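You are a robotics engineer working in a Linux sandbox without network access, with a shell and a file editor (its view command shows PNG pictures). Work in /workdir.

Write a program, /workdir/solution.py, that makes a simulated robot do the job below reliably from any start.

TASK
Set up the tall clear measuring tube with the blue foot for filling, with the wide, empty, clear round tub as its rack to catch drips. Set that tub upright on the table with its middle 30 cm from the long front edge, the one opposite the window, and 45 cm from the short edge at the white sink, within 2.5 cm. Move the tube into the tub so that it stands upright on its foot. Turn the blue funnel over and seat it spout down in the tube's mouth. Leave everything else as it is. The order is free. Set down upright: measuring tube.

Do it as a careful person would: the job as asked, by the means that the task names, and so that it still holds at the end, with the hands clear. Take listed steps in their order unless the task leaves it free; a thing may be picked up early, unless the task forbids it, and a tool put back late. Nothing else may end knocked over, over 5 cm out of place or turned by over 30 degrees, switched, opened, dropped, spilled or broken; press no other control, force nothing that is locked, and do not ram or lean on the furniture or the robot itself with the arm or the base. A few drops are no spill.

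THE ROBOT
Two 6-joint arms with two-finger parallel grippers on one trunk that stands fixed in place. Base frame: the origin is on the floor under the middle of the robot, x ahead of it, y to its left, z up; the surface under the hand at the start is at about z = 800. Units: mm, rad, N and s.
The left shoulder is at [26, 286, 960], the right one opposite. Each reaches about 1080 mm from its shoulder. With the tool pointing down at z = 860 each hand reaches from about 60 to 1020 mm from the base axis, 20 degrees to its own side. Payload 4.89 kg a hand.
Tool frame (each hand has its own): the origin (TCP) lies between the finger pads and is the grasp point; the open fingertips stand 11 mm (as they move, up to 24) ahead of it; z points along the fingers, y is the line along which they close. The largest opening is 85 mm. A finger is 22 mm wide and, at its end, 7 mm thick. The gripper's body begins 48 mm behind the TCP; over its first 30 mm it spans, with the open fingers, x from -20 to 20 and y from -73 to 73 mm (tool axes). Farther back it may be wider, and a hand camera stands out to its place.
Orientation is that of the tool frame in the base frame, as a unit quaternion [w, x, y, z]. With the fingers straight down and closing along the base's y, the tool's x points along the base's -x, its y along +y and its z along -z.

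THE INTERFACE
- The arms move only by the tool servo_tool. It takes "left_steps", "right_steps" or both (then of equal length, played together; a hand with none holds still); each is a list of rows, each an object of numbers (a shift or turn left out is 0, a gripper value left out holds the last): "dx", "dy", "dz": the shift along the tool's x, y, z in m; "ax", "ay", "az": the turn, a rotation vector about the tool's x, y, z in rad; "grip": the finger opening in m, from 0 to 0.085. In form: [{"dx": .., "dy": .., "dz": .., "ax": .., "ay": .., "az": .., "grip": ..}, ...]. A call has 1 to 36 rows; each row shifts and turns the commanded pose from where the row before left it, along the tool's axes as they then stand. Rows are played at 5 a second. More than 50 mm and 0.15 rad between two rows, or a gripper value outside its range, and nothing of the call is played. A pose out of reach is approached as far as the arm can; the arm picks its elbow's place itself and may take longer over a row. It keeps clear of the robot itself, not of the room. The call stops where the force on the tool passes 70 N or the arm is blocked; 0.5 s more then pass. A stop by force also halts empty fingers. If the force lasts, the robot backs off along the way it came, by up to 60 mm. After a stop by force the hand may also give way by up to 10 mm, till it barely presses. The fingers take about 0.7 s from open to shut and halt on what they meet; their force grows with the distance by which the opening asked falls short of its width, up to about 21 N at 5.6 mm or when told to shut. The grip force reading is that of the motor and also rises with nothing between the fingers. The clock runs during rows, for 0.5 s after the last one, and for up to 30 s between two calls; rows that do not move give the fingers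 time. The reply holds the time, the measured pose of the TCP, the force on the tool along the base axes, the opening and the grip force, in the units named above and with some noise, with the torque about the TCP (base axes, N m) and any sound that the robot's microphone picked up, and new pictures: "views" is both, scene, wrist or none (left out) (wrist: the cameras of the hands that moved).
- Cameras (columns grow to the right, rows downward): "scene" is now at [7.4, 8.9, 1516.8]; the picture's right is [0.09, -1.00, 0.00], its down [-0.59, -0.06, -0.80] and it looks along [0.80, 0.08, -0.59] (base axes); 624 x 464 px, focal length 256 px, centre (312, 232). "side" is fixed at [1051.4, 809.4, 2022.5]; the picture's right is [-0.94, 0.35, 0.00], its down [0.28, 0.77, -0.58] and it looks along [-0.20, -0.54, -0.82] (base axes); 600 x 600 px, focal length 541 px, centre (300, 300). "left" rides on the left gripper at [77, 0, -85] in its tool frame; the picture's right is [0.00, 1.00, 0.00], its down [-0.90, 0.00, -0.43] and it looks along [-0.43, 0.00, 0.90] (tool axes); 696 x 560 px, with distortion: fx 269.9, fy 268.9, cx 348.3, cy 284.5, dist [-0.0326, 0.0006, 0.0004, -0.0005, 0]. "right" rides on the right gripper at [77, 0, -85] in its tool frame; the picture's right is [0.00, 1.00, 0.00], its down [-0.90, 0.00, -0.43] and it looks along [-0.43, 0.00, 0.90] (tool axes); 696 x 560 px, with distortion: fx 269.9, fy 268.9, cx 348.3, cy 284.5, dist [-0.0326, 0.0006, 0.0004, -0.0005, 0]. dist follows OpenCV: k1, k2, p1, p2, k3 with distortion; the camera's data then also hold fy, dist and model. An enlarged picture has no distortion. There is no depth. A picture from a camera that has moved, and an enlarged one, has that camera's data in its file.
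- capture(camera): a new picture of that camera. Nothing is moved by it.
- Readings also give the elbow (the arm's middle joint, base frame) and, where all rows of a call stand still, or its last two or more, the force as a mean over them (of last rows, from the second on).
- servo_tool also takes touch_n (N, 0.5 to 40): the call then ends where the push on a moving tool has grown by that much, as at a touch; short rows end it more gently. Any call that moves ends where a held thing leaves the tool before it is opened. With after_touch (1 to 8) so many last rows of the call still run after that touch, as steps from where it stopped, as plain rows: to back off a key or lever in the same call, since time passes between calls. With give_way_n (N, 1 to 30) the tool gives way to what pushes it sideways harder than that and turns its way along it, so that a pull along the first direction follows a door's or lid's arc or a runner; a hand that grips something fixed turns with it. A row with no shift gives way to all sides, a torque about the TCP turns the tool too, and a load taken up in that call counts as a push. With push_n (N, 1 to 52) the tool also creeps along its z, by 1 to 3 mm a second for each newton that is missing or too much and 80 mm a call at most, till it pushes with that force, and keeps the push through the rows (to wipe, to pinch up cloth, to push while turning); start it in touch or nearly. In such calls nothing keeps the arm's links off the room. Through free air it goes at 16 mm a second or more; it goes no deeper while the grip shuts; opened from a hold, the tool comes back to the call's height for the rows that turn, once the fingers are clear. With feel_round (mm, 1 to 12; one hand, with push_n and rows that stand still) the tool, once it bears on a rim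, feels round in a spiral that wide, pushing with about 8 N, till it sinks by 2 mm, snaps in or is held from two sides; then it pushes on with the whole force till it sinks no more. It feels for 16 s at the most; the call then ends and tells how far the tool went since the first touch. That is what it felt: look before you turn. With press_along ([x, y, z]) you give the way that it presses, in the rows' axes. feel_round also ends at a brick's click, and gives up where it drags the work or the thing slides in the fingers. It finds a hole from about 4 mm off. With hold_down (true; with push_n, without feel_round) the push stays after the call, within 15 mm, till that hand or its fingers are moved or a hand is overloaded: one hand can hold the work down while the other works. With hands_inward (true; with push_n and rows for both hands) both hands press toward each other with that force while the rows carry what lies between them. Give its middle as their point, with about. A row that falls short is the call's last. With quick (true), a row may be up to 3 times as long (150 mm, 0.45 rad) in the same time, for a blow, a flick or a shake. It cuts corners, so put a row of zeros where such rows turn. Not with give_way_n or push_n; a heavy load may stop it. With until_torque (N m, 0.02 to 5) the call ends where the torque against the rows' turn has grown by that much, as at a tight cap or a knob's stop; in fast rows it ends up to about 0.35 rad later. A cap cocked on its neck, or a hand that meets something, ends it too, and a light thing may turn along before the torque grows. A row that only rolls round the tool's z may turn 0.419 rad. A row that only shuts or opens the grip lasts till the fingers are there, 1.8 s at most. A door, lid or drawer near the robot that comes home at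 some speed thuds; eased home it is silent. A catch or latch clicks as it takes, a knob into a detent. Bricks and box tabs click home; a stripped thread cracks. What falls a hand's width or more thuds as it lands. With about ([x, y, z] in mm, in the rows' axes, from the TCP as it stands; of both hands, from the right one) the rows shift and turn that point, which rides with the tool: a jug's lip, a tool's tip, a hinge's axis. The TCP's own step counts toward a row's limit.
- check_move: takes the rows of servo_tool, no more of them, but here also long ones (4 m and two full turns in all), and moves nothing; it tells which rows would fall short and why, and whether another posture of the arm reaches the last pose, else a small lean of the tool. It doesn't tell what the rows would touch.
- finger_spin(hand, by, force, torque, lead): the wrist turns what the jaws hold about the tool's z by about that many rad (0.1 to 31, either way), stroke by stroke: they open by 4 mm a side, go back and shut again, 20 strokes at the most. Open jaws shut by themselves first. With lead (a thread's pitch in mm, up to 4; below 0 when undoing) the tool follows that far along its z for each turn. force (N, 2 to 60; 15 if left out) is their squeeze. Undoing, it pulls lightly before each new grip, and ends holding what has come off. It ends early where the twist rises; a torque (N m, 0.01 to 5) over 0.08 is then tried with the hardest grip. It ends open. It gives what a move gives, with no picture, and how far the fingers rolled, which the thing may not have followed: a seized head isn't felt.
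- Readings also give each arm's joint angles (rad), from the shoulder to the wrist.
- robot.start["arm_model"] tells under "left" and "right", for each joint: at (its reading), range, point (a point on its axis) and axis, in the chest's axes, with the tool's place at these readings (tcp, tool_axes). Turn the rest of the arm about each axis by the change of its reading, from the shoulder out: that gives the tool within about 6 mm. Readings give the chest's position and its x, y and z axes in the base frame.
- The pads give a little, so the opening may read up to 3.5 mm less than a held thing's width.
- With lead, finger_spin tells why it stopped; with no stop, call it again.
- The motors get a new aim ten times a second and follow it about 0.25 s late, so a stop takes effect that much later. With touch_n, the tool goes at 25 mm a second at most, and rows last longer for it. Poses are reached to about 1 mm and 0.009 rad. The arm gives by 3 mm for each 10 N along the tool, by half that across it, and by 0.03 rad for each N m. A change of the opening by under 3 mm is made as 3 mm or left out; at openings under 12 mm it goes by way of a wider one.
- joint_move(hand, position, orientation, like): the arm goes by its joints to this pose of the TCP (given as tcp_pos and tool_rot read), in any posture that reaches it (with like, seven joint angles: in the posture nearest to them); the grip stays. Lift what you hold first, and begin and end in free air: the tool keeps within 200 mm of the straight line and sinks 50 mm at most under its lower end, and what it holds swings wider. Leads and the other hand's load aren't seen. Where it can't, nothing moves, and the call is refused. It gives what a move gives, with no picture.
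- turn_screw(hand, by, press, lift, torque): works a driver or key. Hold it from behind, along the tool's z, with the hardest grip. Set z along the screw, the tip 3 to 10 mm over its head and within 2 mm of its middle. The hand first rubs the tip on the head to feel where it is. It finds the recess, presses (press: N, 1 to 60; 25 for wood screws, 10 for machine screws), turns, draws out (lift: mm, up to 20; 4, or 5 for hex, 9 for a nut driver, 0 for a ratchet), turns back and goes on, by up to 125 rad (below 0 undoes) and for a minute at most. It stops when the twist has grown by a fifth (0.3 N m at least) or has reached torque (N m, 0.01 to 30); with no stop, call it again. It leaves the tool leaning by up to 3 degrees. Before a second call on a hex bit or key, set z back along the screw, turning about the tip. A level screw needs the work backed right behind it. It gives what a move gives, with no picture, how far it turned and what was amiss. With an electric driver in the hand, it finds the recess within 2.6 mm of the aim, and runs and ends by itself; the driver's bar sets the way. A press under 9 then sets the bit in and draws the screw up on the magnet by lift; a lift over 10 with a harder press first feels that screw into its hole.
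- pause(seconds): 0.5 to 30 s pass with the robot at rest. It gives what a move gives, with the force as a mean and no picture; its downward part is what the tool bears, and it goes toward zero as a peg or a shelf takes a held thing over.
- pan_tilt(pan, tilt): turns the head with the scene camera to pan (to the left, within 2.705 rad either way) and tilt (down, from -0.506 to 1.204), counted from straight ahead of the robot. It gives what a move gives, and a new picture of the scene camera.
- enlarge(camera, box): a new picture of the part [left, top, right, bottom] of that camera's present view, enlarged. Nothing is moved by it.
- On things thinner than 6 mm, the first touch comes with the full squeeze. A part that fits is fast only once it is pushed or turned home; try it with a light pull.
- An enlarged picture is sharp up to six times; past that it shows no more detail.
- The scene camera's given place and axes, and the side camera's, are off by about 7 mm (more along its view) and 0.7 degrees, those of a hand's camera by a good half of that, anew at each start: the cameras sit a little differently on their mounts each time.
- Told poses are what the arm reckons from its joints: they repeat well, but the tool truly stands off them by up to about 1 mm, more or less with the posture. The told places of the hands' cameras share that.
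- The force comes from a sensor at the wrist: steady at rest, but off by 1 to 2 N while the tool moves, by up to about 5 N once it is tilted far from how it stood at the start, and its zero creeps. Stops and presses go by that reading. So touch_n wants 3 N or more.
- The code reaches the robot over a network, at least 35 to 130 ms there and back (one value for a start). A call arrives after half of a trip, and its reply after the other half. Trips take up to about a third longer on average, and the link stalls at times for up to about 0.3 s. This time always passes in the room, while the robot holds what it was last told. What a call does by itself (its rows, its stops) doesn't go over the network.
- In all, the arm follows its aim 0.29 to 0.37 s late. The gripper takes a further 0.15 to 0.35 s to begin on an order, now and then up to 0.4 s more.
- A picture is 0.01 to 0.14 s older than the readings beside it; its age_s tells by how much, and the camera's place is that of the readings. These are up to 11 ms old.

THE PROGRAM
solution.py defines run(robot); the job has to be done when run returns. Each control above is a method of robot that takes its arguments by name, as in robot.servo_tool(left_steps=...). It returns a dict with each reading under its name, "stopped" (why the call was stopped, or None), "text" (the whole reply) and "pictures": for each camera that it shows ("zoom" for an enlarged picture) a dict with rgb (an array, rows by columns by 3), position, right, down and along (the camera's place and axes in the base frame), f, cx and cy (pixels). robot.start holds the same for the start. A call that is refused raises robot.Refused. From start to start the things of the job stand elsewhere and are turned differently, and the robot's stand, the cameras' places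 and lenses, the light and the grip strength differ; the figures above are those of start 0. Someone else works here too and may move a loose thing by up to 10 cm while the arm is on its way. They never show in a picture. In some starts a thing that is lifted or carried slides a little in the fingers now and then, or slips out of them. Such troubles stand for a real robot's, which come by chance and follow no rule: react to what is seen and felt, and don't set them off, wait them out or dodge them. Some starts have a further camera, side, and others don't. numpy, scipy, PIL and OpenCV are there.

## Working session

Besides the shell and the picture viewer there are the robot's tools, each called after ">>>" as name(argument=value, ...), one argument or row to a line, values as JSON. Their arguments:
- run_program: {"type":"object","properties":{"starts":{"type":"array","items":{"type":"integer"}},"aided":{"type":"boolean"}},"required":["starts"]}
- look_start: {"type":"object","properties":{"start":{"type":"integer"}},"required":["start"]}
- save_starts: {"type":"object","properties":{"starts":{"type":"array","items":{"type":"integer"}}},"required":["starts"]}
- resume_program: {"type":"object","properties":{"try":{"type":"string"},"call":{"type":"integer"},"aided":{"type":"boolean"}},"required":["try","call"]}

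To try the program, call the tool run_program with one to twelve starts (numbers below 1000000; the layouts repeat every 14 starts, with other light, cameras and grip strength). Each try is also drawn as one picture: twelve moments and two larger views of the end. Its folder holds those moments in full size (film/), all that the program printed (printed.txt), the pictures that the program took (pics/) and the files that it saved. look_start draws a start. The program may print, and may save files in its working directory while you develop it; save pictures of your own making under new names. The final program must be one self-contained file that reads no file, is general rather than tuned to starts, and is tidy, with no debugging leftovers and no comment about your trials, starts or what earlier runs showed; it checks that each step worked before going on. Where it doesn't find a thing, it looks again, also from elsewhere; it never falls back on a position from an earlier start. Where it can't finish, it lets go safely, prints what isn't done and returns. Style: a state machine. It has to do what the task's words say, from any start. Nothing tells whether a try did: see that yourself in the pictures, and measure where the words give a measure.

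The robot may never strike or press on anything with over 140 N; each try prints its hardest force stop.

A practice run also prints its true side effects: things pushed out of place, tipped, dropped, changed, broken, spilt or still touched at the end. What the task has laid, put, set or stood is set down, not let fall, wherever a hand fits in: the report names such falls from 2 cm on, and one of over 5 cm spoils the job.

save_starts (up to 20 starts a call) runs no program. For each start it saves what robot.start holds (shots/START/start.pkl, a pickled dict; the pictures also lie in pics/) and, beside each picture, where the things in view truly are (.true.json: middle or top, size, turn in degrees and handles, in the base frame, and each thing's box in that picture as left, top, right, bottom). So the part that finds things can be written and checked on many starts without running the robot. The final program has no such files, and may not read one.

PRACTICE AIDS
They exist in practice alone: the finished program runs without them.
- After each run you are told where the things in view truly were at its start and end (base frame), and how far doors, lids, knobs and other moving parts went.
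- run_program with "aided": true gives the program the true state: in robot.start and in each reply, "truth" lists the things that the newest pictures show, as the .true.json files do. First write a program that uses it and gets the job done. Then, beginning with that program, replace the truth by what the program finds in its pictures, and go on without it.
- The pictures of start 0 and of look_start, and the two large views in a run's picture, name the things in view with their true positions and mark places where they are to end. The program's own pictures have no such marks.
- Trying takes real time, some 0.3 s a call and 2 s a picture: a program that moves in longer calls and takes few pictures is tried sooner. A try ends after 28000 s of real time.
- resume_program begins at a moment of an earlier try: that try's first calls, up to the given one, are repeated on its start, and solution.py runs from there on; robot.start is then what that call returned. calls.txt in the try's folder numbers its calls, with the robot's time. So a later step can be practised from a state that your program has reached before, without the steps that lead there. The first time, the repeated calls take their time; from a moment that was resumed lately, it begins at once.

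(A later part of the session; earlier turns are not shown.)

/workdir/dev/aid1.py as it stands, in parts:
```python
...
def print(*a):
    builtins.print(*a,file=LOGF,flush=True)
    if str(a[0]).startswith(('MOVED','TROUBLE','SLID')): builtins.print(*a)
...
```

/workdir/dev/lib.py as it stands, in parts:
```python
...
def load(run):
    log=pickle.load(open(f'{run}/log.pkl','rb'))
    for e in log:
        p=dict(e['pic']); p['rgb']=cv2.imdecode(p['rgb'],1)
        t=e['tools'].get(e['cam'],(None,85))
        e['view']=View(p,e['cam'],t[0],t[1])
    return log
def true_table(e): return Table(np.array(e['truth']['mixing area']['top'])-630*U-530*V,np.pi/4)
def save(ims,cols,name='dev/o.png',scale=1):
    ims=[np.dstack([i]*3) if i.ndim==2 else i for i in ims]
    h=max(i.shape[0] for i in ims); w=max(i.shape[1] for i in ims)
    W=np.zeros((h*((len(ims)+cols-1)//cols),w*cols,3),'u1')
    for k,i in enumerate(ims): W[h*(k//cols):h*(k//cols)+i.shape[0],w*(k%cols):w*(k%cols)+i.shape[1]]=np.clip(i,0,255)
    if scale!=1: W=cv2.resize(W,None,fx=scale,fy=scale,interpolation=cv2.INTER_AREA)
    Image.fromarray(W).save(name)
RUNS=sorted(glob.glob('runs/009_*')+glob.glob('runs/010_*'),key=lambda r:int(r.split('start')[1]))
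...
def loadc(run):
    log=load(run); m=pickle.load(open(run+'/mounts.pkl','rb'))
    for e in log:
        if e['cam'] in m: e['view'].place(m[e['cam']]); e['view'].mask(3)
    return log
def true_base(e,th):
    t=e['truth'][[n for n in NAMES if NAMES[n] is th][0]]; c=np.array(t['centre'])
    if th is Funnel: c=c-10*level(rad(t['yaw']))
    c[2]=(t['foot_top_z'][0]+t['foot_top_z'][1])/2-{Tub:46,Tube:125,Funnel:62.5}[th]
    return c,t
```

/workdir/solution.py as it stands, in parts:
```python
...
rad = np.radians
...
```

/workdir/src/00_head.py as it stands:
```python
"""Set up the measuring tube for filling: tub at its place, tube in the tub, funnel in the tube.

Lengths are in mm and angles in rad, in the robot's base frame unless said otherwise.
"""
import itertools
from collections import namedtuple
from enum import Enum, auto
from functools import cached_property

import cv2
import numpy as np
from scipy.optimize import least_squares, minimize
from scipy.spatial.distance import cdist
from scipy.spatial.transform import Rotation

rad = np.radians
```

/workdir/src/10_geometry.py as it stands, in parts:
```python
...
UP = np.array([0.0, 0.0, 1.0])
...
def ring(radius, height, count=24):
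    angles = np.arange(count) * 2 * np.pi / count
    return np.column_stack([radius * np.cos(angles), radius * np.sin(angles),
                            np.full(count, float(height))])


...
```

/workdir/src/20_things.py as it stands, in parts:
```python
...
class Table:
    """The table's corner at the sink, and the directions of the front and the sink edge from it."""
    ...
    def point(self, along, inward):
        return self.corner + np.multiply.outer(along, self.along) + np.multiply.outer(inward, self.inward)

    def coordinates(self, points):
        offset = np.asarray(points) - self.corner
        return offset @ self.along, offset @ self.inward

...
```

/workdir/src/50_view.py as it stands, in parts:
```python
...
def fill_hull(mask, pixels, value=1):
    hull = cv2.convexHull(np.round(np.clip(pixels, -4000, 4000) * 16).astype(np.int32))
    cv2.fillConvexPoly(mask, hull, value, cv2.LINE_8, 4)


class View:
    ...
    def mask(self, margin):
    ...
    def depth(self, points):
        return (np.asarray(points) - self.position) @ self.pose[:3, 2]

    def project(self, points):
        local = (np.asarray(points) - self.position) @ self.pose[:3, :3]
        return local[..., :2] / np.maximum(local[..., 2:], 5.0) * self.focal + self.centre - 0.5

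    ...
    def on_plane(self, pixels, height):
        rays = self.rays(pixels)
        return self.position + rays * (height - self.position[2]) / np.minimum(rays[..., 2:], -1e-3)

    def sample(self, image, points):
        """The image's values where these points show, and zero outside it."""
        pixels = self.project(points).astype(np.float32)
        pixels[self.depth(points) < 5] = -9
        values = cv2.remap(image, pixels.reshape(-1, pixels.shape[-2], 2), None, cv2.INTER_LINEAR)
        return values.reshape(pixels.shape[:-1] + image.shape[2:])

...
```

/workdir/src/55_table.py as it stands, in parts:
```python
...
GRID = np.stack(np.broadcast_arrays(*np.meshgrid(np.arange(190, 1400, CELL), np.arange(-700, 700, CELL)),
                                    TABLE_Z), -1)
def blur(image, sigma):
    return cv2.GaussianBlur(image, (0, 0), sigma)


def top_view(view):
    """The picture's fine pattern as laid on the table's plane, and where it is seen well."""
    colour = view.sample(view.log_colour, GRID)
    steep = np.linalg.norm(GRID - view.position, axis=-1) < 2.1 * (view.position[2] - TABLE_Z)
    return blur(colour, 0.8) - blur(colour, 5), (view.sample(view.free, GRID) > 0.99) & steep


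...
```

View /workdir/start0/pics/000_scene.png

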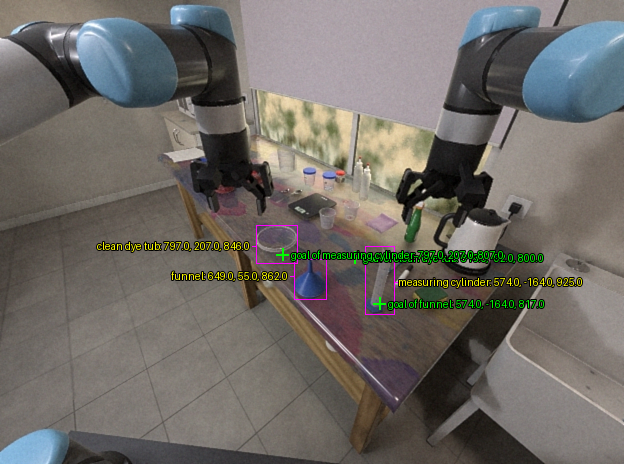

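```bash
cd /workdir; cat > dev/t8.py <<'E'
exec(open('dev/lib.py').read())
log=loadc(RUNS[int(sys.argv[1])]); print([ (e['tag'],e['cam'][0]) for e in log])
save([e['view'].rgb for e in log if e['tag'] in('start','survey') and e['cam']!='scene'],4,scale=0.62)
E
python3 dev/t8.py 0; ls runs
```

```text
[('start', 'l'), ('start', 'r'), ('start', 's'), ('survey', 'r'), ('survey', 'r'), ('survey', 'r'), ('survey', 'r'), ('survey', 'l'), ('survey', 'l'), ('survey', 'l'), ('survey', 'l'), ('pre_tub', 'l'), ('mid_tub', 'l'), ('at_tub', 'l'), ('gripped_tub', 'l'), ('lifted_tub', 'l'), ('above_tub', 'l'), ('near_tub', 'l'), ('down_tub', 'l'), ('post_tub', 'l'), ('pre_tube', 'r'), ('mid_tube', 'r'), ('at_tube', 'r'), ('gripped_tube', 'r'), ('lifted_tube', 'r'), ('above_tube', 'r'), ('watch_above_tube', 'l'), ('near_tube', 'r'), ('watch_near_tube', 'l'), ('down_tube', 'r'), ('post_tube', 'r'), ('watch_post_tube', 'l'), ('pre_funnel', 'l'), ('mid_funnel', 'l'), ('at_funnel', 'l'), ('gripped_funnel', 'l'), ('lifted_funnel', 'l'), ('above_funnel', 'l'), ('watch_above_funnel', 'r'), ('near_funnel', 'l'), ('watch_near_funnel', 'r'), ('in_funnel', 'l'), ('watch_in_funnel', 'r'), ('watch_open_funnel', 'r'), ('watch_let_funnel', 'r'), ('post_funnel', 'l'), ('watch_post_funnel', 'r'), ('end', 'l')]
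002_start0
003_start1
004_start7
005_start0
006_start0
007_start0
008_start0
009_start1
009_start2
009_start7
010_start10
010_start11
010_start12
010_start13
010_start3
010_start4
010_start5
010_start6
010_start8
010_start9
```

View /workdir/dev/o.png

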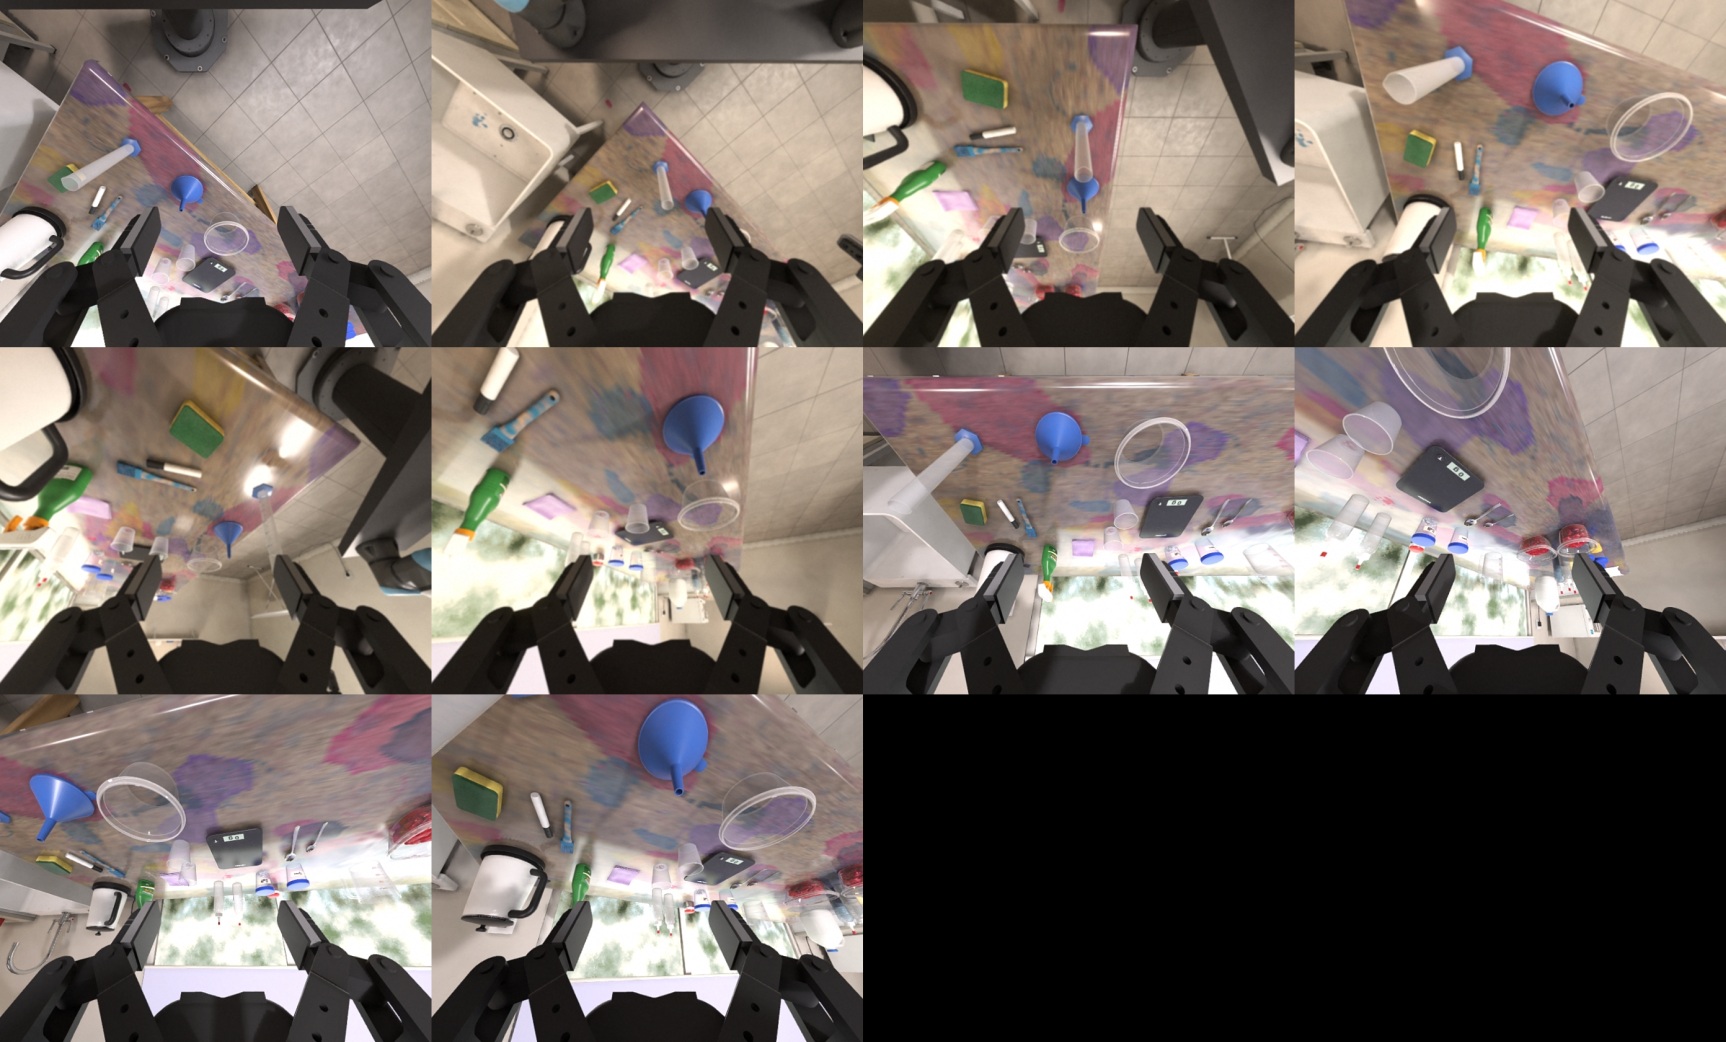

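```bash
cd /workdir; cat > dev/t9.py <<'E'
exec(open('dev/lib.py').read())
for r in RUNS[:3]:
    log=loadc(r)
    for e in log:
        if e['tag']=='survey':
            t=e['tools'][e['cam']][0]; z=t[:3,2]
            print(e['cam'],t[:3,3],np.degrees([np.arctan2(-t[0,1],t[1,1]),np.arcsin(-z[2])]))
    print()
s=pickle.load(open('shots/0/start.pkl','rb'))
print({k:v for k,v in s['pictures']['left'].items() if k!='rgb'})
E
python3 dev/t9.py; python3 dev/tab.py; cat shots/0/pics/000_scene.true.json | head -c 2500; cat runs/010_start3/printed.txt
```

```text
right [ 478.8 -171.5 1202.7] [45.1 79.9]
right [ 629.9  -53.1 1173.2] [-30.   76.8]
right [ 565.8 -398.1 1126.7] [70.  59.8]
right [ 632.7  -61.2 1102.2] [19.9 55. ]
left [ 666.8  125.5 1195. ] [-45.  68.]
left [ 875.8  277.  1154.9] [10.1 60.1]
left [ 875.1  376.4 1113.7] [-55.2  52.8]
left [ 632.    18.8 1101.2] [-19.9  55. ]

right [ 479.2 -171.3 1202.3] [45.  80.1]
right [ 562.5  -14.4 1163.2] [-29.9  64.9]
right [ 566.2 -398.4 1129. ] [70.1 60.3]
right [ 632.4  -61.2 1103.5] [20. 55.]
left [ 667.1  125.5 1194.5] [-45.   67.9]
left [ 875.1  277.6 1154.7] [10. 60.]
left [ 874.6  376.4 1114. ] [-54.8  53. ]
left [ 630.4   20.  1102.9] [-20.2  55.2]

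right [ 443.4 -207.2 1202. ] [45. 80.]
right [ 527.8  -50.6 1163.3] [-29.8  65. ]
right [ 530.7 -434.6 1128.6] [69.7 59.9]
right [ 596.4  -96.6 1101.9] [20.  55.3]
left [ 691.6   29.6 1202.4] [-45.1  79.8]
left [ 840.5  242.4 1156. ] [10.3 60. ]
left [ 871.8  357.2 1113.6] [-70.1  52.9]
left [ 596.4  -16.3 1100.3] [-19.9  54.8]

{'position': array([ 359.5,  185.7, 1323.9]), 'right': array([-0.,  1., -0.]), 'down': array([0.9, 0. , 0.4]), 'along': array([ 0.4,  0. , -0.9]), 'f': 269.9, 'cx': 348.3, 'cy': 284.5, 'fy': 268.9, 'dist': array([-0.,  0.,  0., -0.,  0.]), 'model': 'radial', 'age_s': 0.019}
0 [ 283. -198.] [813. -92.] [('measuri', 229, 182), ('funnel', 437, 80), ('clean d', 649, 77)]
1 [ 283. -198.] [813. -92.] [('measuri', 220, 113), ('funnel', 459, 105), ('clean d', 661, 117)]
2 [ 283. -198.] [813. -92.] [('measuri', 115, 107), ('funnel', 432, 103), ('clean d', 867, 169)]
3 [ 248. -234.] [ 778. -128.] [('measuri', 164, 113), ('funnel', 502, 105), ('clean d', 943, 74)]
4 [ 248. -233.] [ 778. -127.] [('measuri', 129, 66), ('funnel', 569, 106), ('clean d', 787, 49)]
5 [ 248. -234.] [ 778. -128.] [('measuri', 185, 217), ('funnel', 516, 106), ('clean d', 845, 100)]
6 [ 248. -163.] [778. -57.] [('measuri', 130, 196), ('funnel', 557, 56), ('clean d', 774, 188)]
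7 [ 354. -198.] [884. -92.] [('measuri', 118, 184), ('funnel', 644, 150), ('clean d', 857, 167)]
8 [ 248. -233.] [ 778. -127.] [('measuri', 322, 140), ('funnel', 475, 61), ('clean d', 893, 165)]
9 [ 248. -163.] [778. -57.] [('measuri', 188, 245), ('funnel', 524, 58), ('clean d', 788, 91)]
10 [ 212. -198.] [742. -92.] [('measuri', 296, 170), ('funnel', 467, 67), ('clean d', 535, 266)]
11 [ 318. -163.] [848. -57.] [('measuri', 371, 133), ('funnel', 638, 76), ('clean d', 940, 119)]
12 [ 283. -198.] [813. -92.] [('measuri', 132, 190), ('funnel', 581, 70), ('clean d', 884, 155)]
13 [ 212. -198.] [742. -92.] [('measuri', 212, 160), ('funnel', 507, 109), ('clean d', 891, 135)]
{"time_s": 0.0, "things": [{"name": "clean dye tub", "centre": [797.0, 207.0, 846.0], "size": [147.0, 147.0, 92.0], "yaw": -139.0, "tilt": 0, "foot_top_z": [800.0, 892.0], "box": [256, 225, 297, 263]}, {"name": "mixing area", "top": [1103.0, -127.0, 800.0], "size": [1120.0, 520.0], "yaw": -135.0}, {"name": "measuring cylinder", "centre": [574.0, -164.0, 925.0], "size": [66.0, 57.0, 250.0], "yaw": -106.0, "tilt": 0, "foot_top_z": [800.0, 1050.0], "box": [365, 246, 394, 314]}, {"name": "funnel", "centre": [649.0, 55.0, 862.0], "size": [135.0, 115.0, 125.0], "yaw": -22.0, "tilt": 0, "foot_top_z": [800.0, 925.0], "box": [294, 259, 326, 299]}]}TROUBLE the left arm stopped: stopped in row 8 (left hand): the held thing left the tool; the commanded pose is now the measured one [ 906.5  235.9 1018.9] [ 440.1 -340.4 1260.5] 0.0 85.0
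```

```bash
cd /workdir; cat > dev/t10.py <<'E'
exec(open('dev/lib.py').read())
def agreement(views):
    total,own,count=0,0,0
    for view in views:
        pattern,seen=top_view(view)
        pattern=pattern*(seen/np.sqrt(blur((pattern**2).sum(-1),2)+1e-4))[...,None]
        total=total+pattern; own=own+(pattern**2).sum(-1); count=count+seen
    return blur(((total**2).sum(-1)-own)/np.maximum(count*(count-1),1),1.5),count
ims=[]
for r in RUNS[:6]:
    log=loadc(r); vs=[e['view'] for e in log if e['tag']=='survey' or (e['tag']=='start' and e['cam']!='scene')]
    for v in vs: v.mask(10)
    a,c=agreement(vs); im=np.dstack([a*250+50]*3); im[c<2]=(0,0,90)
    T=true_table(log[0])
    for p in (T.point(np.arange(0,1200,30.),0),T.point(0,np.arange(0,700,30.))):
        for q in p: cv2.circle(im,(int((q[0]-190)/CELL),int((q[1]+700)/CELL)),1,(255,0,0),-1)
    ims.append(im)
save(ims,3)
E
python3 dev/t10.py
```

```text
(no output)
```

View /workdir/dev/o.png

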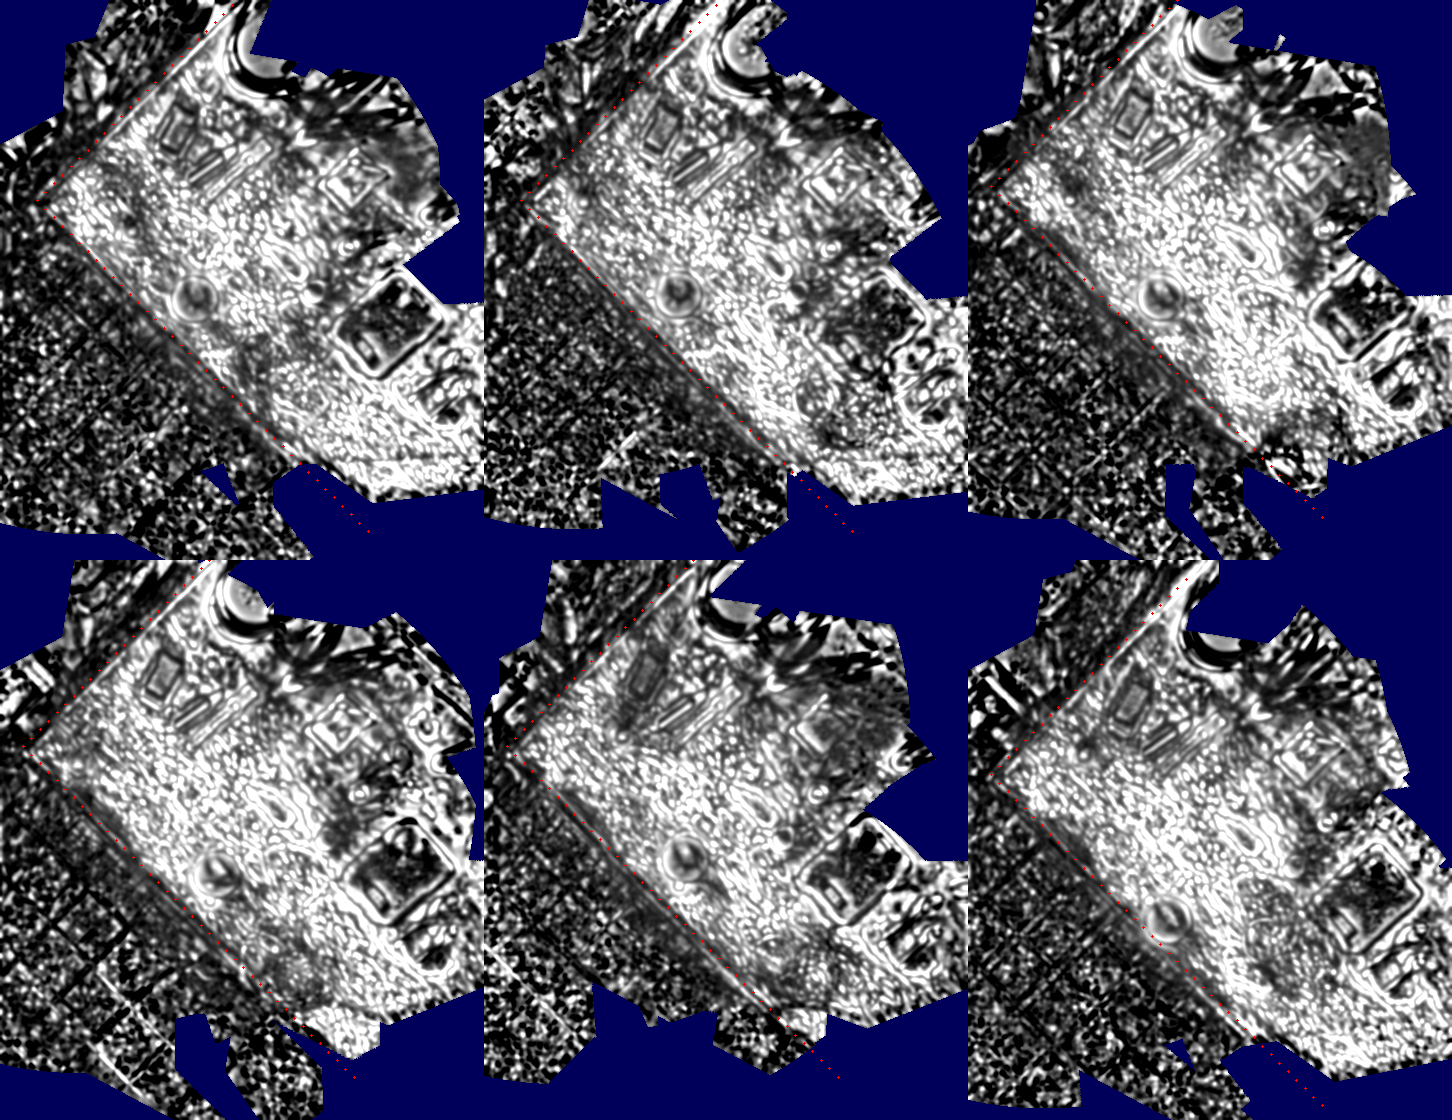

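```bash
cd /workdir; cat >> src/55_table.py <<'E'


def rough_table(views):
    """The right-angled wedge, its corner toward the robot, in which the views agree best."""
    total = own = count = 0
    for view in views:
        pattern, seen = top_view(view)
        pattern *= (seen / np.sqrt(blur((pattern ** 2).sum(-1), 2) + 1e-4))[..., None]
        total, own, count = total + pattern, own + (pattern ** 2).sum(-1), count + seen
    agreement = ((total ** 2).sum(-1) - own) / np.maximum(count * (count - 1), 1)
    votes = blur((agreement - 0.25) * np.clip(count - 1, 0, 3), 1.5)[::2, ::2].ravel()
    points, options = GRID[::2, ::2].reshape(-1, 3), []
    for heading in rad(np.arange(0, 90, 0.5)):
        origin = Table((0, 0), heading)
        cells = np.round(np.array(origin.coordinates(points)) / 6).astype(int)
        low = cells.min(axis=1)
        sums = np.zeros(cells.max(axis=1) - low + 1)
        np.add.at(sums, tuple(cells - low[:, None]), votes)
        sums = sums[::-1, ::-1].cumsum(0).cumsum(1)[::-1, ::-1]
        corner = origin.point(*(np.unravel_index(sums.argmax(), sums.shape) + low - 0.5) * 6)
        options.append((sums.max(), Table(corner, heading)))
    return max(options, key=lambda option: option[0])[1]
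E
cat > dev/t10.py <<'E'
exec(open('dev/lib.py').read())
ims=[]
for k,r in enumerate(RUNS):
    log=loadc(r); vs=[e['view'] for e in log if e['tag']=='survey' or (e['tag']=='start' and e['cam']!='scene')]
    for v in vs: v.mask(10)
    t=time.time(); R=rough_table(vs); T=true_table(log[0]); print(r,np.array(T.coordinates(R.corner)),np.degrees(R.heading),np.array(T.coordinates(R.goal))-[450,300],round(time.time()-t,1))
    if k in(0,):
        for v in vs:
            a,b=np.meshgrid(np.arange(0,900,1.5),np.arange(-40,41,1.))
            i1=v.sample(v.rgb,T.point(a,b))*v.sample(v.free,T.point(a,b))[...,None]; i2=v.sample(v.rgb,T.point(b,a))*v.sample(v.free,T.point(b,a))[...,None]
            for i in (i1,i2):
                i[40,::12]=(255,255,0); cv2.putText(i,str(np.array(T.coordinates(v.position)).round()),(400,12),0,.4,(0,255,255)); i[-1]=0
            ims+= [i1,i2]
save(ims,2,scale=1.3)
E
python3 dev/t10.py
```

```text
runs/009_start1 [18.1 -4.6] 43.5 [10.1  7.1] 0.9
runs/009_start2 [15.4 -9.9] 43.0 [4.7 5.6] 0.8
runs/010_start3 [ 2.2 16.5] 45.5 [ 4.8 12.5] 0.8
runs/010_start4 [ 4.4 17.3] 45.0 [ 4.4 17.3] 0.8
runs/010_start5 [17.1 -0.9] 44.0 [11.8  6.9] 0.8
runs/010_start6 [17.1 -8.4] 43.0 [6.3 7.1] 0.8
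runs/009_start7 [9.2 4.1] 44.5 [6.6 8. ] 0.8
runs/010_start8 [7.3 5.4] 44.5 [4.7 9.3] 0.8
runs/010_start9 [19.6 16.5] 42.5 [ 6.  35.9] 0.7
runs/010_start10 [12.   1.9] 44.0 [6.7 9.7] 0.7
runs/010_start11 [13.5 -4.5] 44.0 [8.2 3.3] 0.7
runs/010_start12 [14.9  0.6] 44.0 [9.6 8.4] 0.7
runs/010_start13 [12.   1.9] 44.0 [6.7 9.7] 0.7
```

View /workdir/dev/o.png

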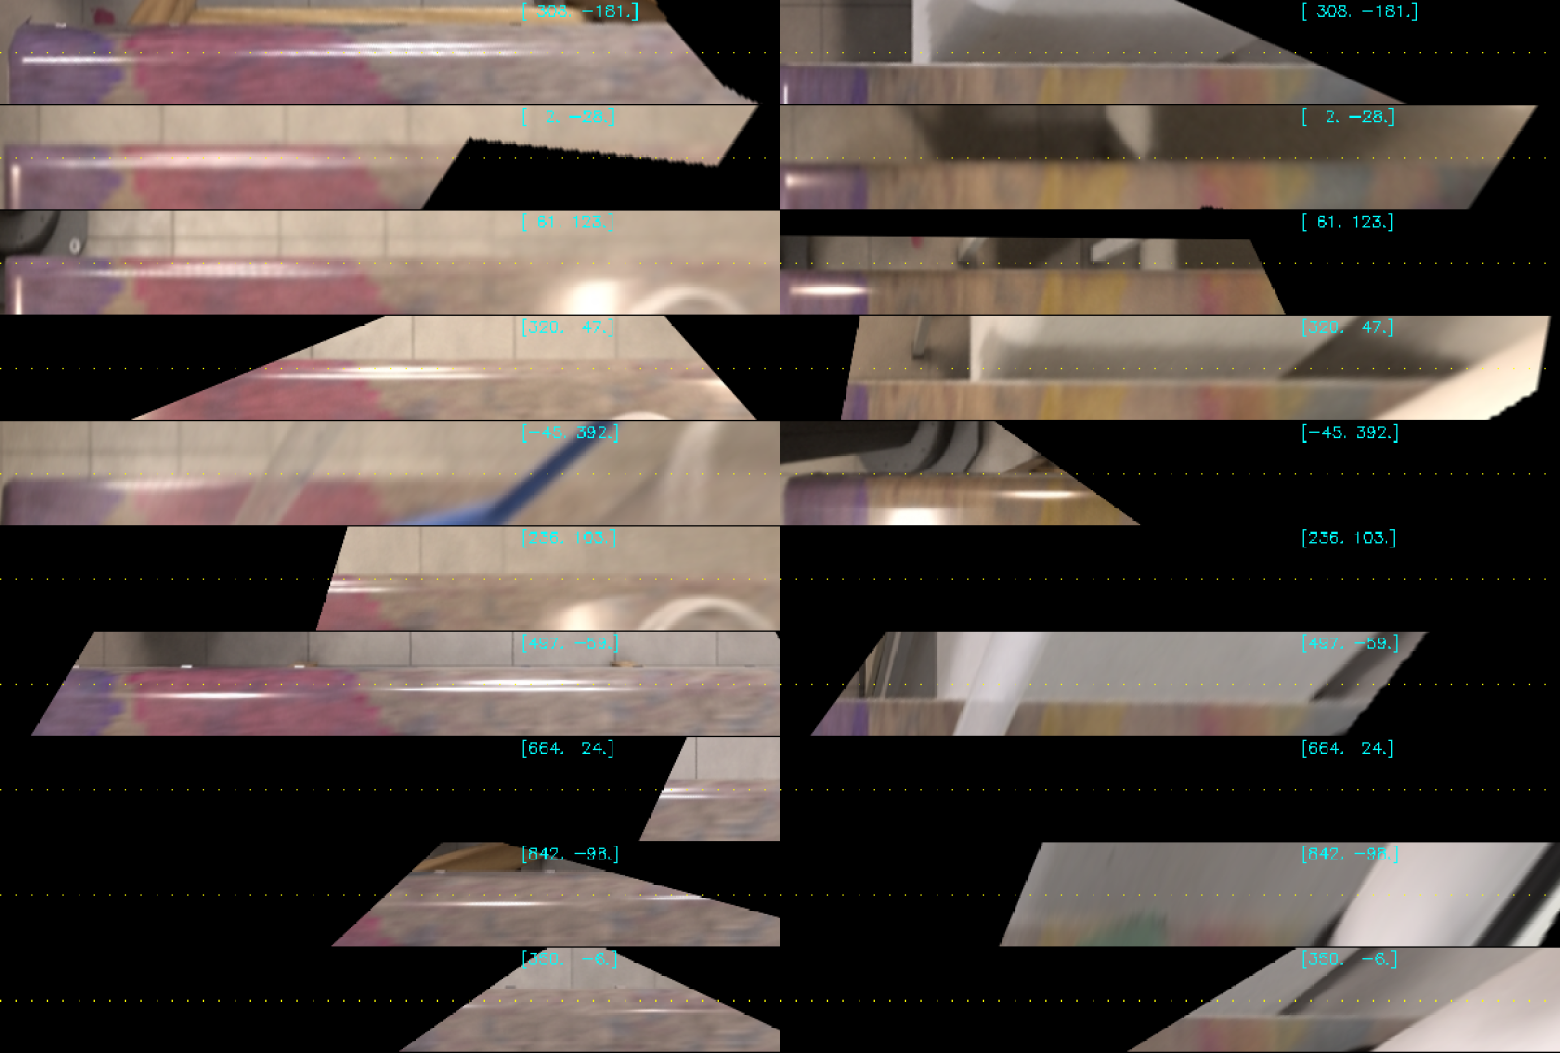

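```bash
cd /workdir; cat >> src/55_table.py <<'E'


def find_table(views):
    """The table's corner and edges, from the step in colour at its outline.

    The edges are rounded, so the outline lies a little under the top. The table's cover hangs
    over the front edge and stands out from it.
    """
    rough, drop, overhang = rough_table(views), 10 * UP, 6.0
    lengths, offsets = np.arange(20, 900, 5.0), np.arange(-60, 61.0)
    strips = []
    for axis in (0, 1):
        grid = np.meshgrid(offsets, lengths)
        points = rough.point(grid[axis], grid[1 - axis]) - drop
        strip = np.zeros(points.shape[:2], np.float32)
        for view in views:
            if rough.coordinates(view.position)[axis] > -30:
                colour = median_filter(view.sample(view.log_colour, points), (1, 11, 1))
                colour = cv2.GaussianBlur(colour, (0, 0), sigmaX=1.5, sigmaY=1.5)
                step = np.linalg.norm(np.gradient(colour, axis=1), axis=-1)
                near = np.linalg.norm(points - view.position, axis=-1) < 750
                strip += step / (step + 0.04) * (view.sample(view.free, points) > 0.99) * near
        strips.append(strip)
    options = []
    for slope in np.arange(-0.07, 0.07, 0.001):
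        score, shifts = 0, []
        for strip, sign in zip(strips, (1, -1)):
            columns = np.round(np.arange(len(offsets)) + sign * slope * (lengths[:, None] - 300)).astype(int)
            sums = np.take_along_axis(strip, np.clip(columns, 0, len(offsets) - 1), 1).sum(0)
            sums -= np.median(sums)
            score += sums.max()
            shifts.append(offsets[sums.argmax()] - sign * slope * 300)
        options.append((score, Table(rough.point(shifts[0], shifts[1] + overhang), rough.heading + slope)))
    return max(options, key=lambda option: option[0])[1]
E
sed -i 's/^from scipy.optimize/from scipy.ndimage import median_filter\nfrom scipy.optimize/' src/00_head.py
cat > dev/t10.py <<'E'
exec(open('dev/lib.py').read())
ims=[]
for k,r in enumerate(RUNS):
    log=loadc(r); vs=[e['view'] for e in log if e['tag']=='survey' or (e['tag']=='start' and e['cam']!='scene')]
    for v in vs: v.mask(10)
    t=time.time(); R=find_table(vs); T=true_table(log[0]); print(r,np.array(T.coordinates(R.corner)),np.degrees(R.heading).round(2),np.array(T.coordinates(R.goal))-[450,300],round(time.time()-t,1))
E
python3 dev/t10.py
```

```text
runs/009_start1 [ 1.8 13.8] 44.99 [ 1.8 13.9] 0.9
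runs/009_start2 [ 2.  -3.2] 44.95 [ 1.7 -2.8] 0.8
runs/010_start3 [ 2.8 -0.3] 45.16 [ 3.7 -1.6] 0.8
runs/010_start4 [ 1.4 -1.7] 45.0 [ 1.4 -1.7] 0.8
runs/010_start5 [ 1.1 -3.1] 44.97 [ 0.9 -2.9] 0.8
runs/010_start6 [ 0.4 -3.5] 45.01 [ 0.4 -3.5] 0.8
runs/009_start7 [ 1.  -0.7] 45.13 [ 1.6 -1.7] 0.8
runs/010_start8 [ 1.7 -0.9] 45.02 [ 1.8 -1. ] 0.8
runs/010_start9 [ 3.2 -4.9] 44.85 [ 2.4 -3.7] 0.8
runs/010_start10 [ 3.7 -3.9] 45.03 [ 3.8 -4.1] 0.8
runs/010_start11 [ 1.8 -0. ] 45.09 [ 2.2 -0.7] 0.8
runs/010_start12 [ 2.6 -1.2] 45.03 [ 2.7 -1.4] 0.8
runs/010_start13 [ 3.3 -2.5] 44.92 [ 2.8 -1.8] 0.9
```

```bash
cd /workdir; python3 - <<'E'
import re
s=open('src/55_table.py').read()
old=s[s.index("                colour = median_filter("):s.index("        strips.append(strip)")]
new='''                colour = blur(view.sample(view.log_colour, points), 1.5)
                gleam = cv2.morphologyEx(colour.mean(-1), cv2.MORPH_TOPHAT, np.ones((1, 21), np.uint8))
                usable = ((view.sample(view.free, points) > 0.99) & (cv2.dilate(gleam, np.ones((1, 21))) < 0.12)
                          & (np.linalg.norm(points - view.position, axis=-1) < 750))
                step = np.linalg.norm(np.gradient(colour, axis=1), axis=-1)
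                strip += usable * (step / (step + 0.04) - 0.2)
'''
s=s.replace(old,new)
s=s.replace("            sums -= np.median(sums)\n","")
s=s.replace("    return max(options, key=lambda option: option[0])[1]\n","    return max(options, key=lambda option: option[0])[1]\n")
open('src/55_table.py','w').write(s)
E
sed -i '/median_filter/d' src/00_head.py
cat > dev/t10.py <<'E'
exec(open('dev/lib.py').read())
src=open('src/55_table.py').read().replace("    options = []\n    for slope","    ims.append(np.hstack(strips)*100+60)\n    options = []\n    for slope"); exec(src)
ims=[]
for k,r in enumerate(RUNS):
    log=loadc(r); vs=[e['view'] for e in log if e['tag']=='survey' or (e['tag']=='start' and e['cam']!='scene')]
    for v in vs: v.mask(10)
    t=time.time(); R=find_table(vs); T=true_table(log[0]); print(r,np.array(T.coordinates(R.corner)),np.degrees(R.heading).round(2),np.array(T.coordinates(R.goal))-[450,300],round(time.time()-t,1))
save(ims,5)
E
python3 dev/t10.py
```

```text
runs/009_start1 [ 3.3 -3.2] 44.99 [ 3.2 -3.1] 0.8
runs/009_start2 [ 2.3 -3.5] 44.89 [ 1.7 -2.6] 0.7
runs/010_start3 [ 2.8 -0.3] 45.16 [ 3.7 -1.6] 0.7
runs/010_start4 [ 2.4 -1.7] 45.0 [ 2.4 -1.7] 0.8
runs/010_start5 [ 2.7 -4.7] 44.86 [ 2.  -3.6] 0.8
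runs/010_start6 [ 2. -5.] 44.89 [ 1.5 -4.1] 0.8
runs/009_start7 [ 2.  -0.7] 45.13 [ 2.6 -1.7] 0.8
runs/010_start8 [ 2.  -1.2] 44.96 [ 1.8 -0.9] 0.7
runs/010_start9 [ 2.5 -3.3] 44.96 [ 2.3 -3.1] 0.7
runs/010_start10 [ 3.7 -3.9] 45.03 [ 3.8 -4.1] 0.7
runs/010_start11 [ 2.8 -0. ] 45.09 [ 3.2 -0.7] 0.7
runs/010_start12 [ 3.6 -1.2] 45.03 [ 3.7 -1.4] 0.7
runs/010_start13 [ 3.3 -2.5] 44.92 [ 2.8 -1.8] 0.7
```

View /workdir/dev/o.png

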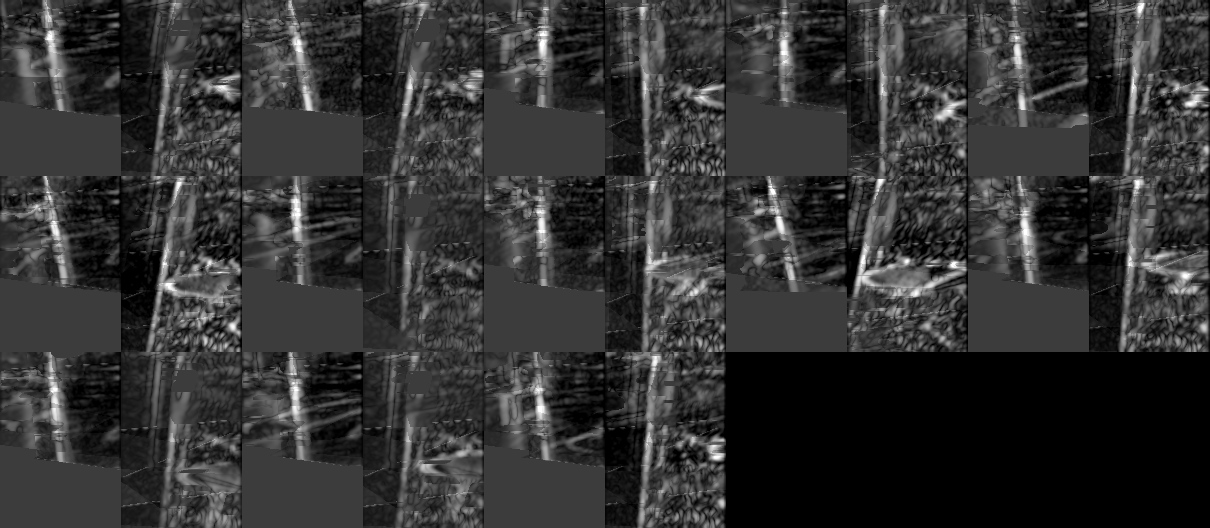

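```bash
cd /workdir; cat > dev/t8.py <<'E'
exec(open('dev/lib.py').read())
# usage: t8.py runidx,runidx tag,tag cols scale
ims=[]
for k in sys.argv[1].split(','):
    log=loadc(RUNS[int(k)])
    for t in sys.argv[2].split(','):
        es=[e for e in log if e['tag']==t]
        if es: ims.append(es[-1]['view'].rgb[:440])
save(ims,int(sys.argv[3]),scale=float(sys.argv[4]))
E
python3 dev/t8.py 0,4 pre_tub,at_tub,near_tub,pre_tube,at_tube,near_tube 3 0.8
```

```text
(no output)
```

View /workdir/dev/o.png

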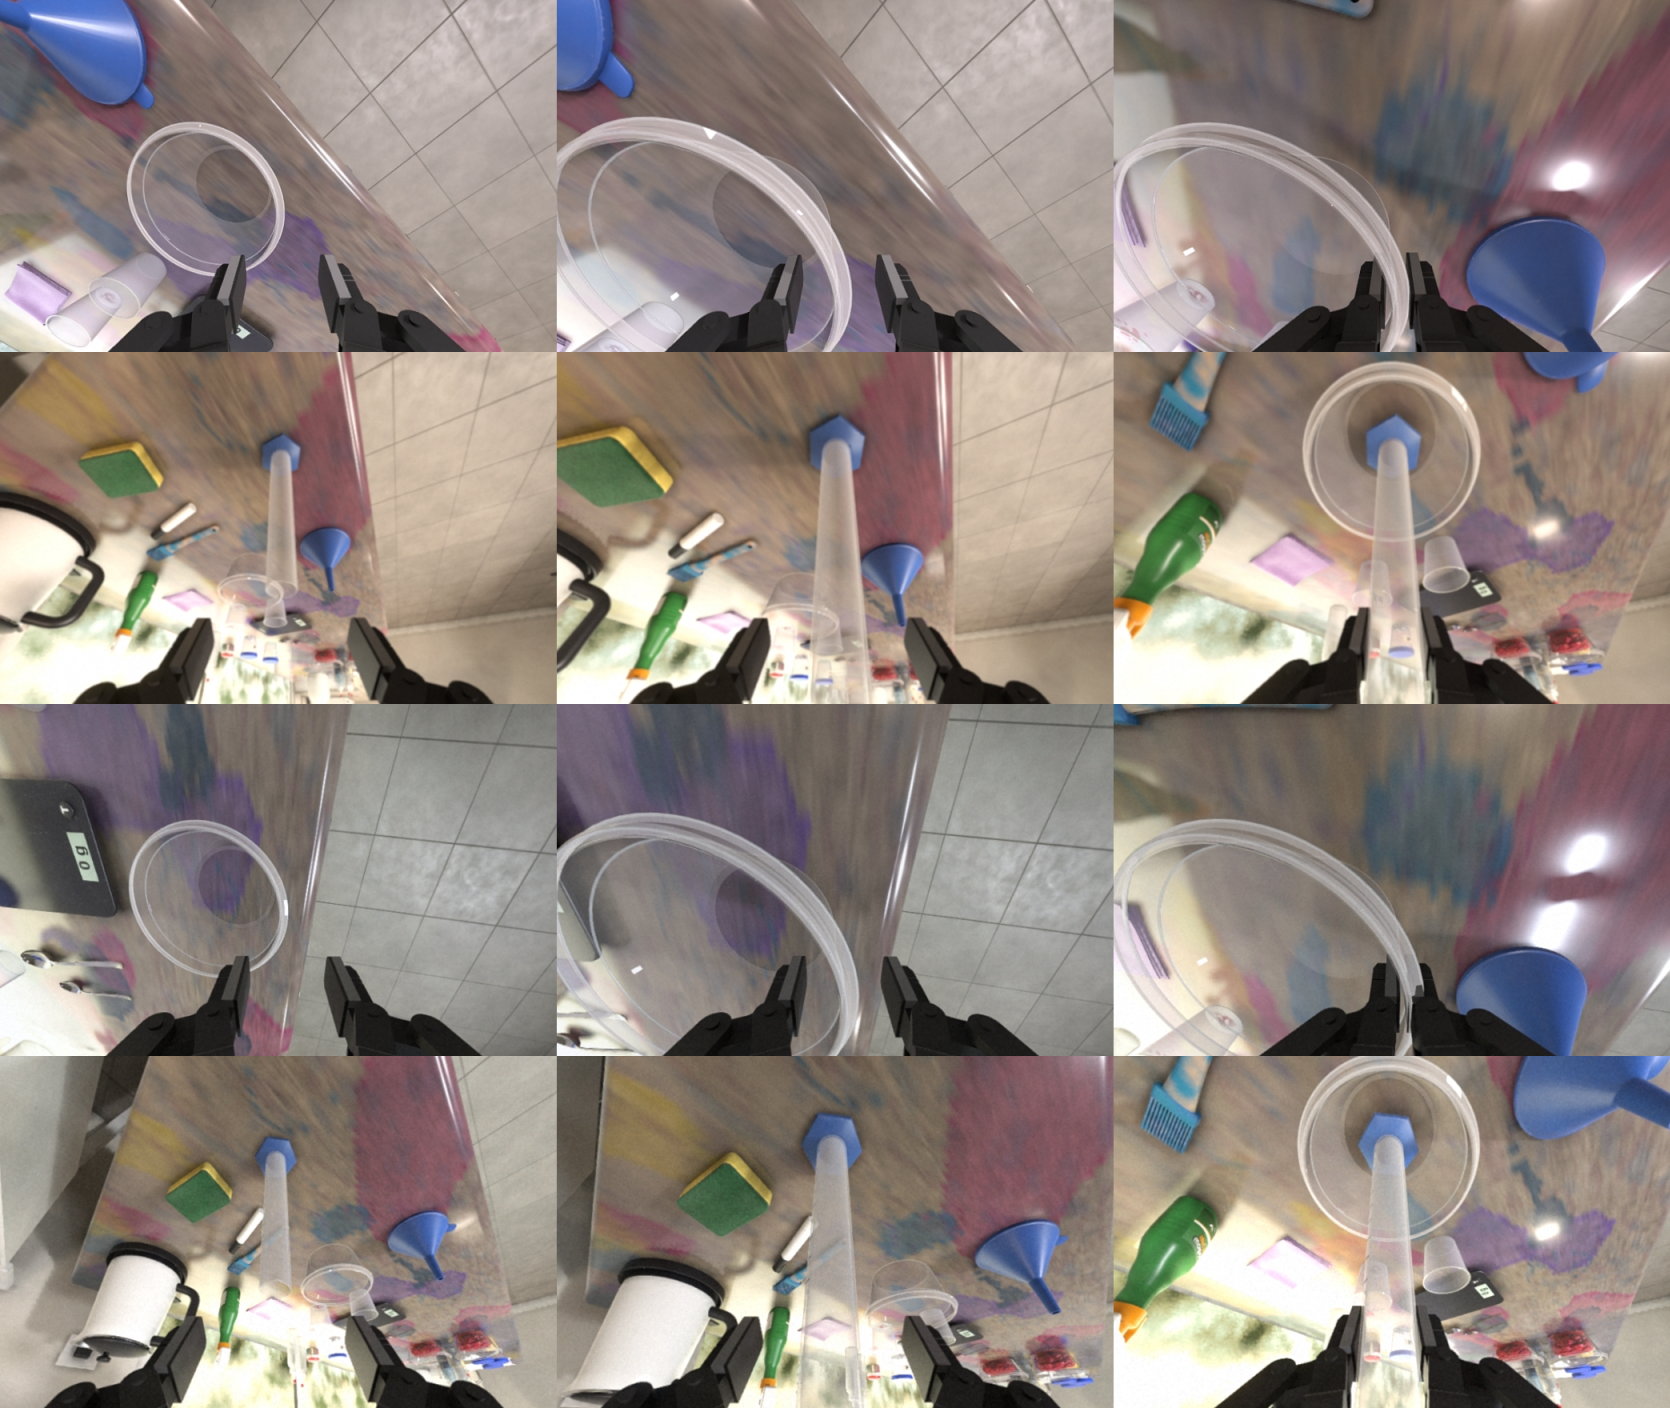

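```bash
cd /workdir; cat > dev/t11.py <<'E'
exec(open('dev/lib.py').read())
def hull(v,pts):
    m=np.zeros(v.rgb.shape[:2],np.uint8)
    if v.depth(pts).min()>20: fill_hull(m,v.project(pts))
    return m
F=[];Ft=[];B=[]; rng=np.random.default_rng(0)
for r in RUNS:
    for e in loadc(r):
        if e['cam']=='scene' or e['tag'] not in('start','survey','pre_tub','pre_tube','at_tube','pre_funnel','mid_funnel'): continue
        v=e['view']; c,_=true_base(e,Funnel); t,_=true_base(e,Tube); T=true_table(e)
        col=hull(v,np.vstack([ring(19,5),ring(19,250)])+t)
        f=hull(v,np.vstack([ring(54,1),ring(6,66)])+c)*(1-col)*v.free; ft=hull(v,ring(26,6)+t)*(1-col)*v.free
        big=hull(v,np.vstack([ring(85,0),ring(14,130)])+c)|hull(v,np.vstack([ring(42,0),ring(42,12)])+t)
        P=v.on_plane(np.stack(np.meshgrid(np.arange(696.),np.arange(560.)),-1),800); a,b=T.coordinates(P)
        tab=(a>0)&(a<1100)&(b>0)&(b<380)&(v.free>0)
        L=cv2.GaussianBlur(v.log_colour,(0,0),0.8); med=np.median(L[v.free>0],axis=0)
        for m,out in((f>0,F),(ft>0,Ft),(tab&(big==0),B)):
            p=L[m]
            if len(p)>20: p=p[rng.integers(0,len(p),300 if out is not B else 6000)]; out.append(np.hstack([p,np.tile(med,(len(p),1))]))
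F,Ft,B=map(np.vstack,(F,Ft,B)); pickle.dump((F,Ft,B),open('dev/col.pkl','wb'))
print('median cast R-G,B-G',np.percentile((F[:,3]-F[:,4])*100,[0,5,50,95,100]),np.percentile((F[:,5]-F[:,4])*100,[0,5,50,95,100]))
ims=[]
for wb in (0,1):
  for yk in (0,1):
    im=np.zeros((500,700,3))
    for ch,D in enumerate((B,Ft,F)):
        d=D[:,:3]-wb*(D[:,3:]-D[:,3:].mean(1,keepdims=True)); x=d[:,2]-d[:,0]
        y=d[:,1]-d[:,0] if yk==0 else (d[:,2]-D[:,3:].mean(1))*.6
        h=np.histogram2d(y,x,bins=(250,350),range=((-1,1),(-1,1.8)))[0]
        im[...,ch]=cv2.resize(np.log1p(h)*60,(700,500),interpolation=0)
    im[::125]=90; im[:,::125]=90; ims.append(im[::-1])
save(ims,2)
E
python3 dev/t11.py
```

```text
median cast R-G,B-G [-1.6  1.3  9.4 15.4 17.4] [-15.  -12.7  -7.1  -0.9   1.4]
```

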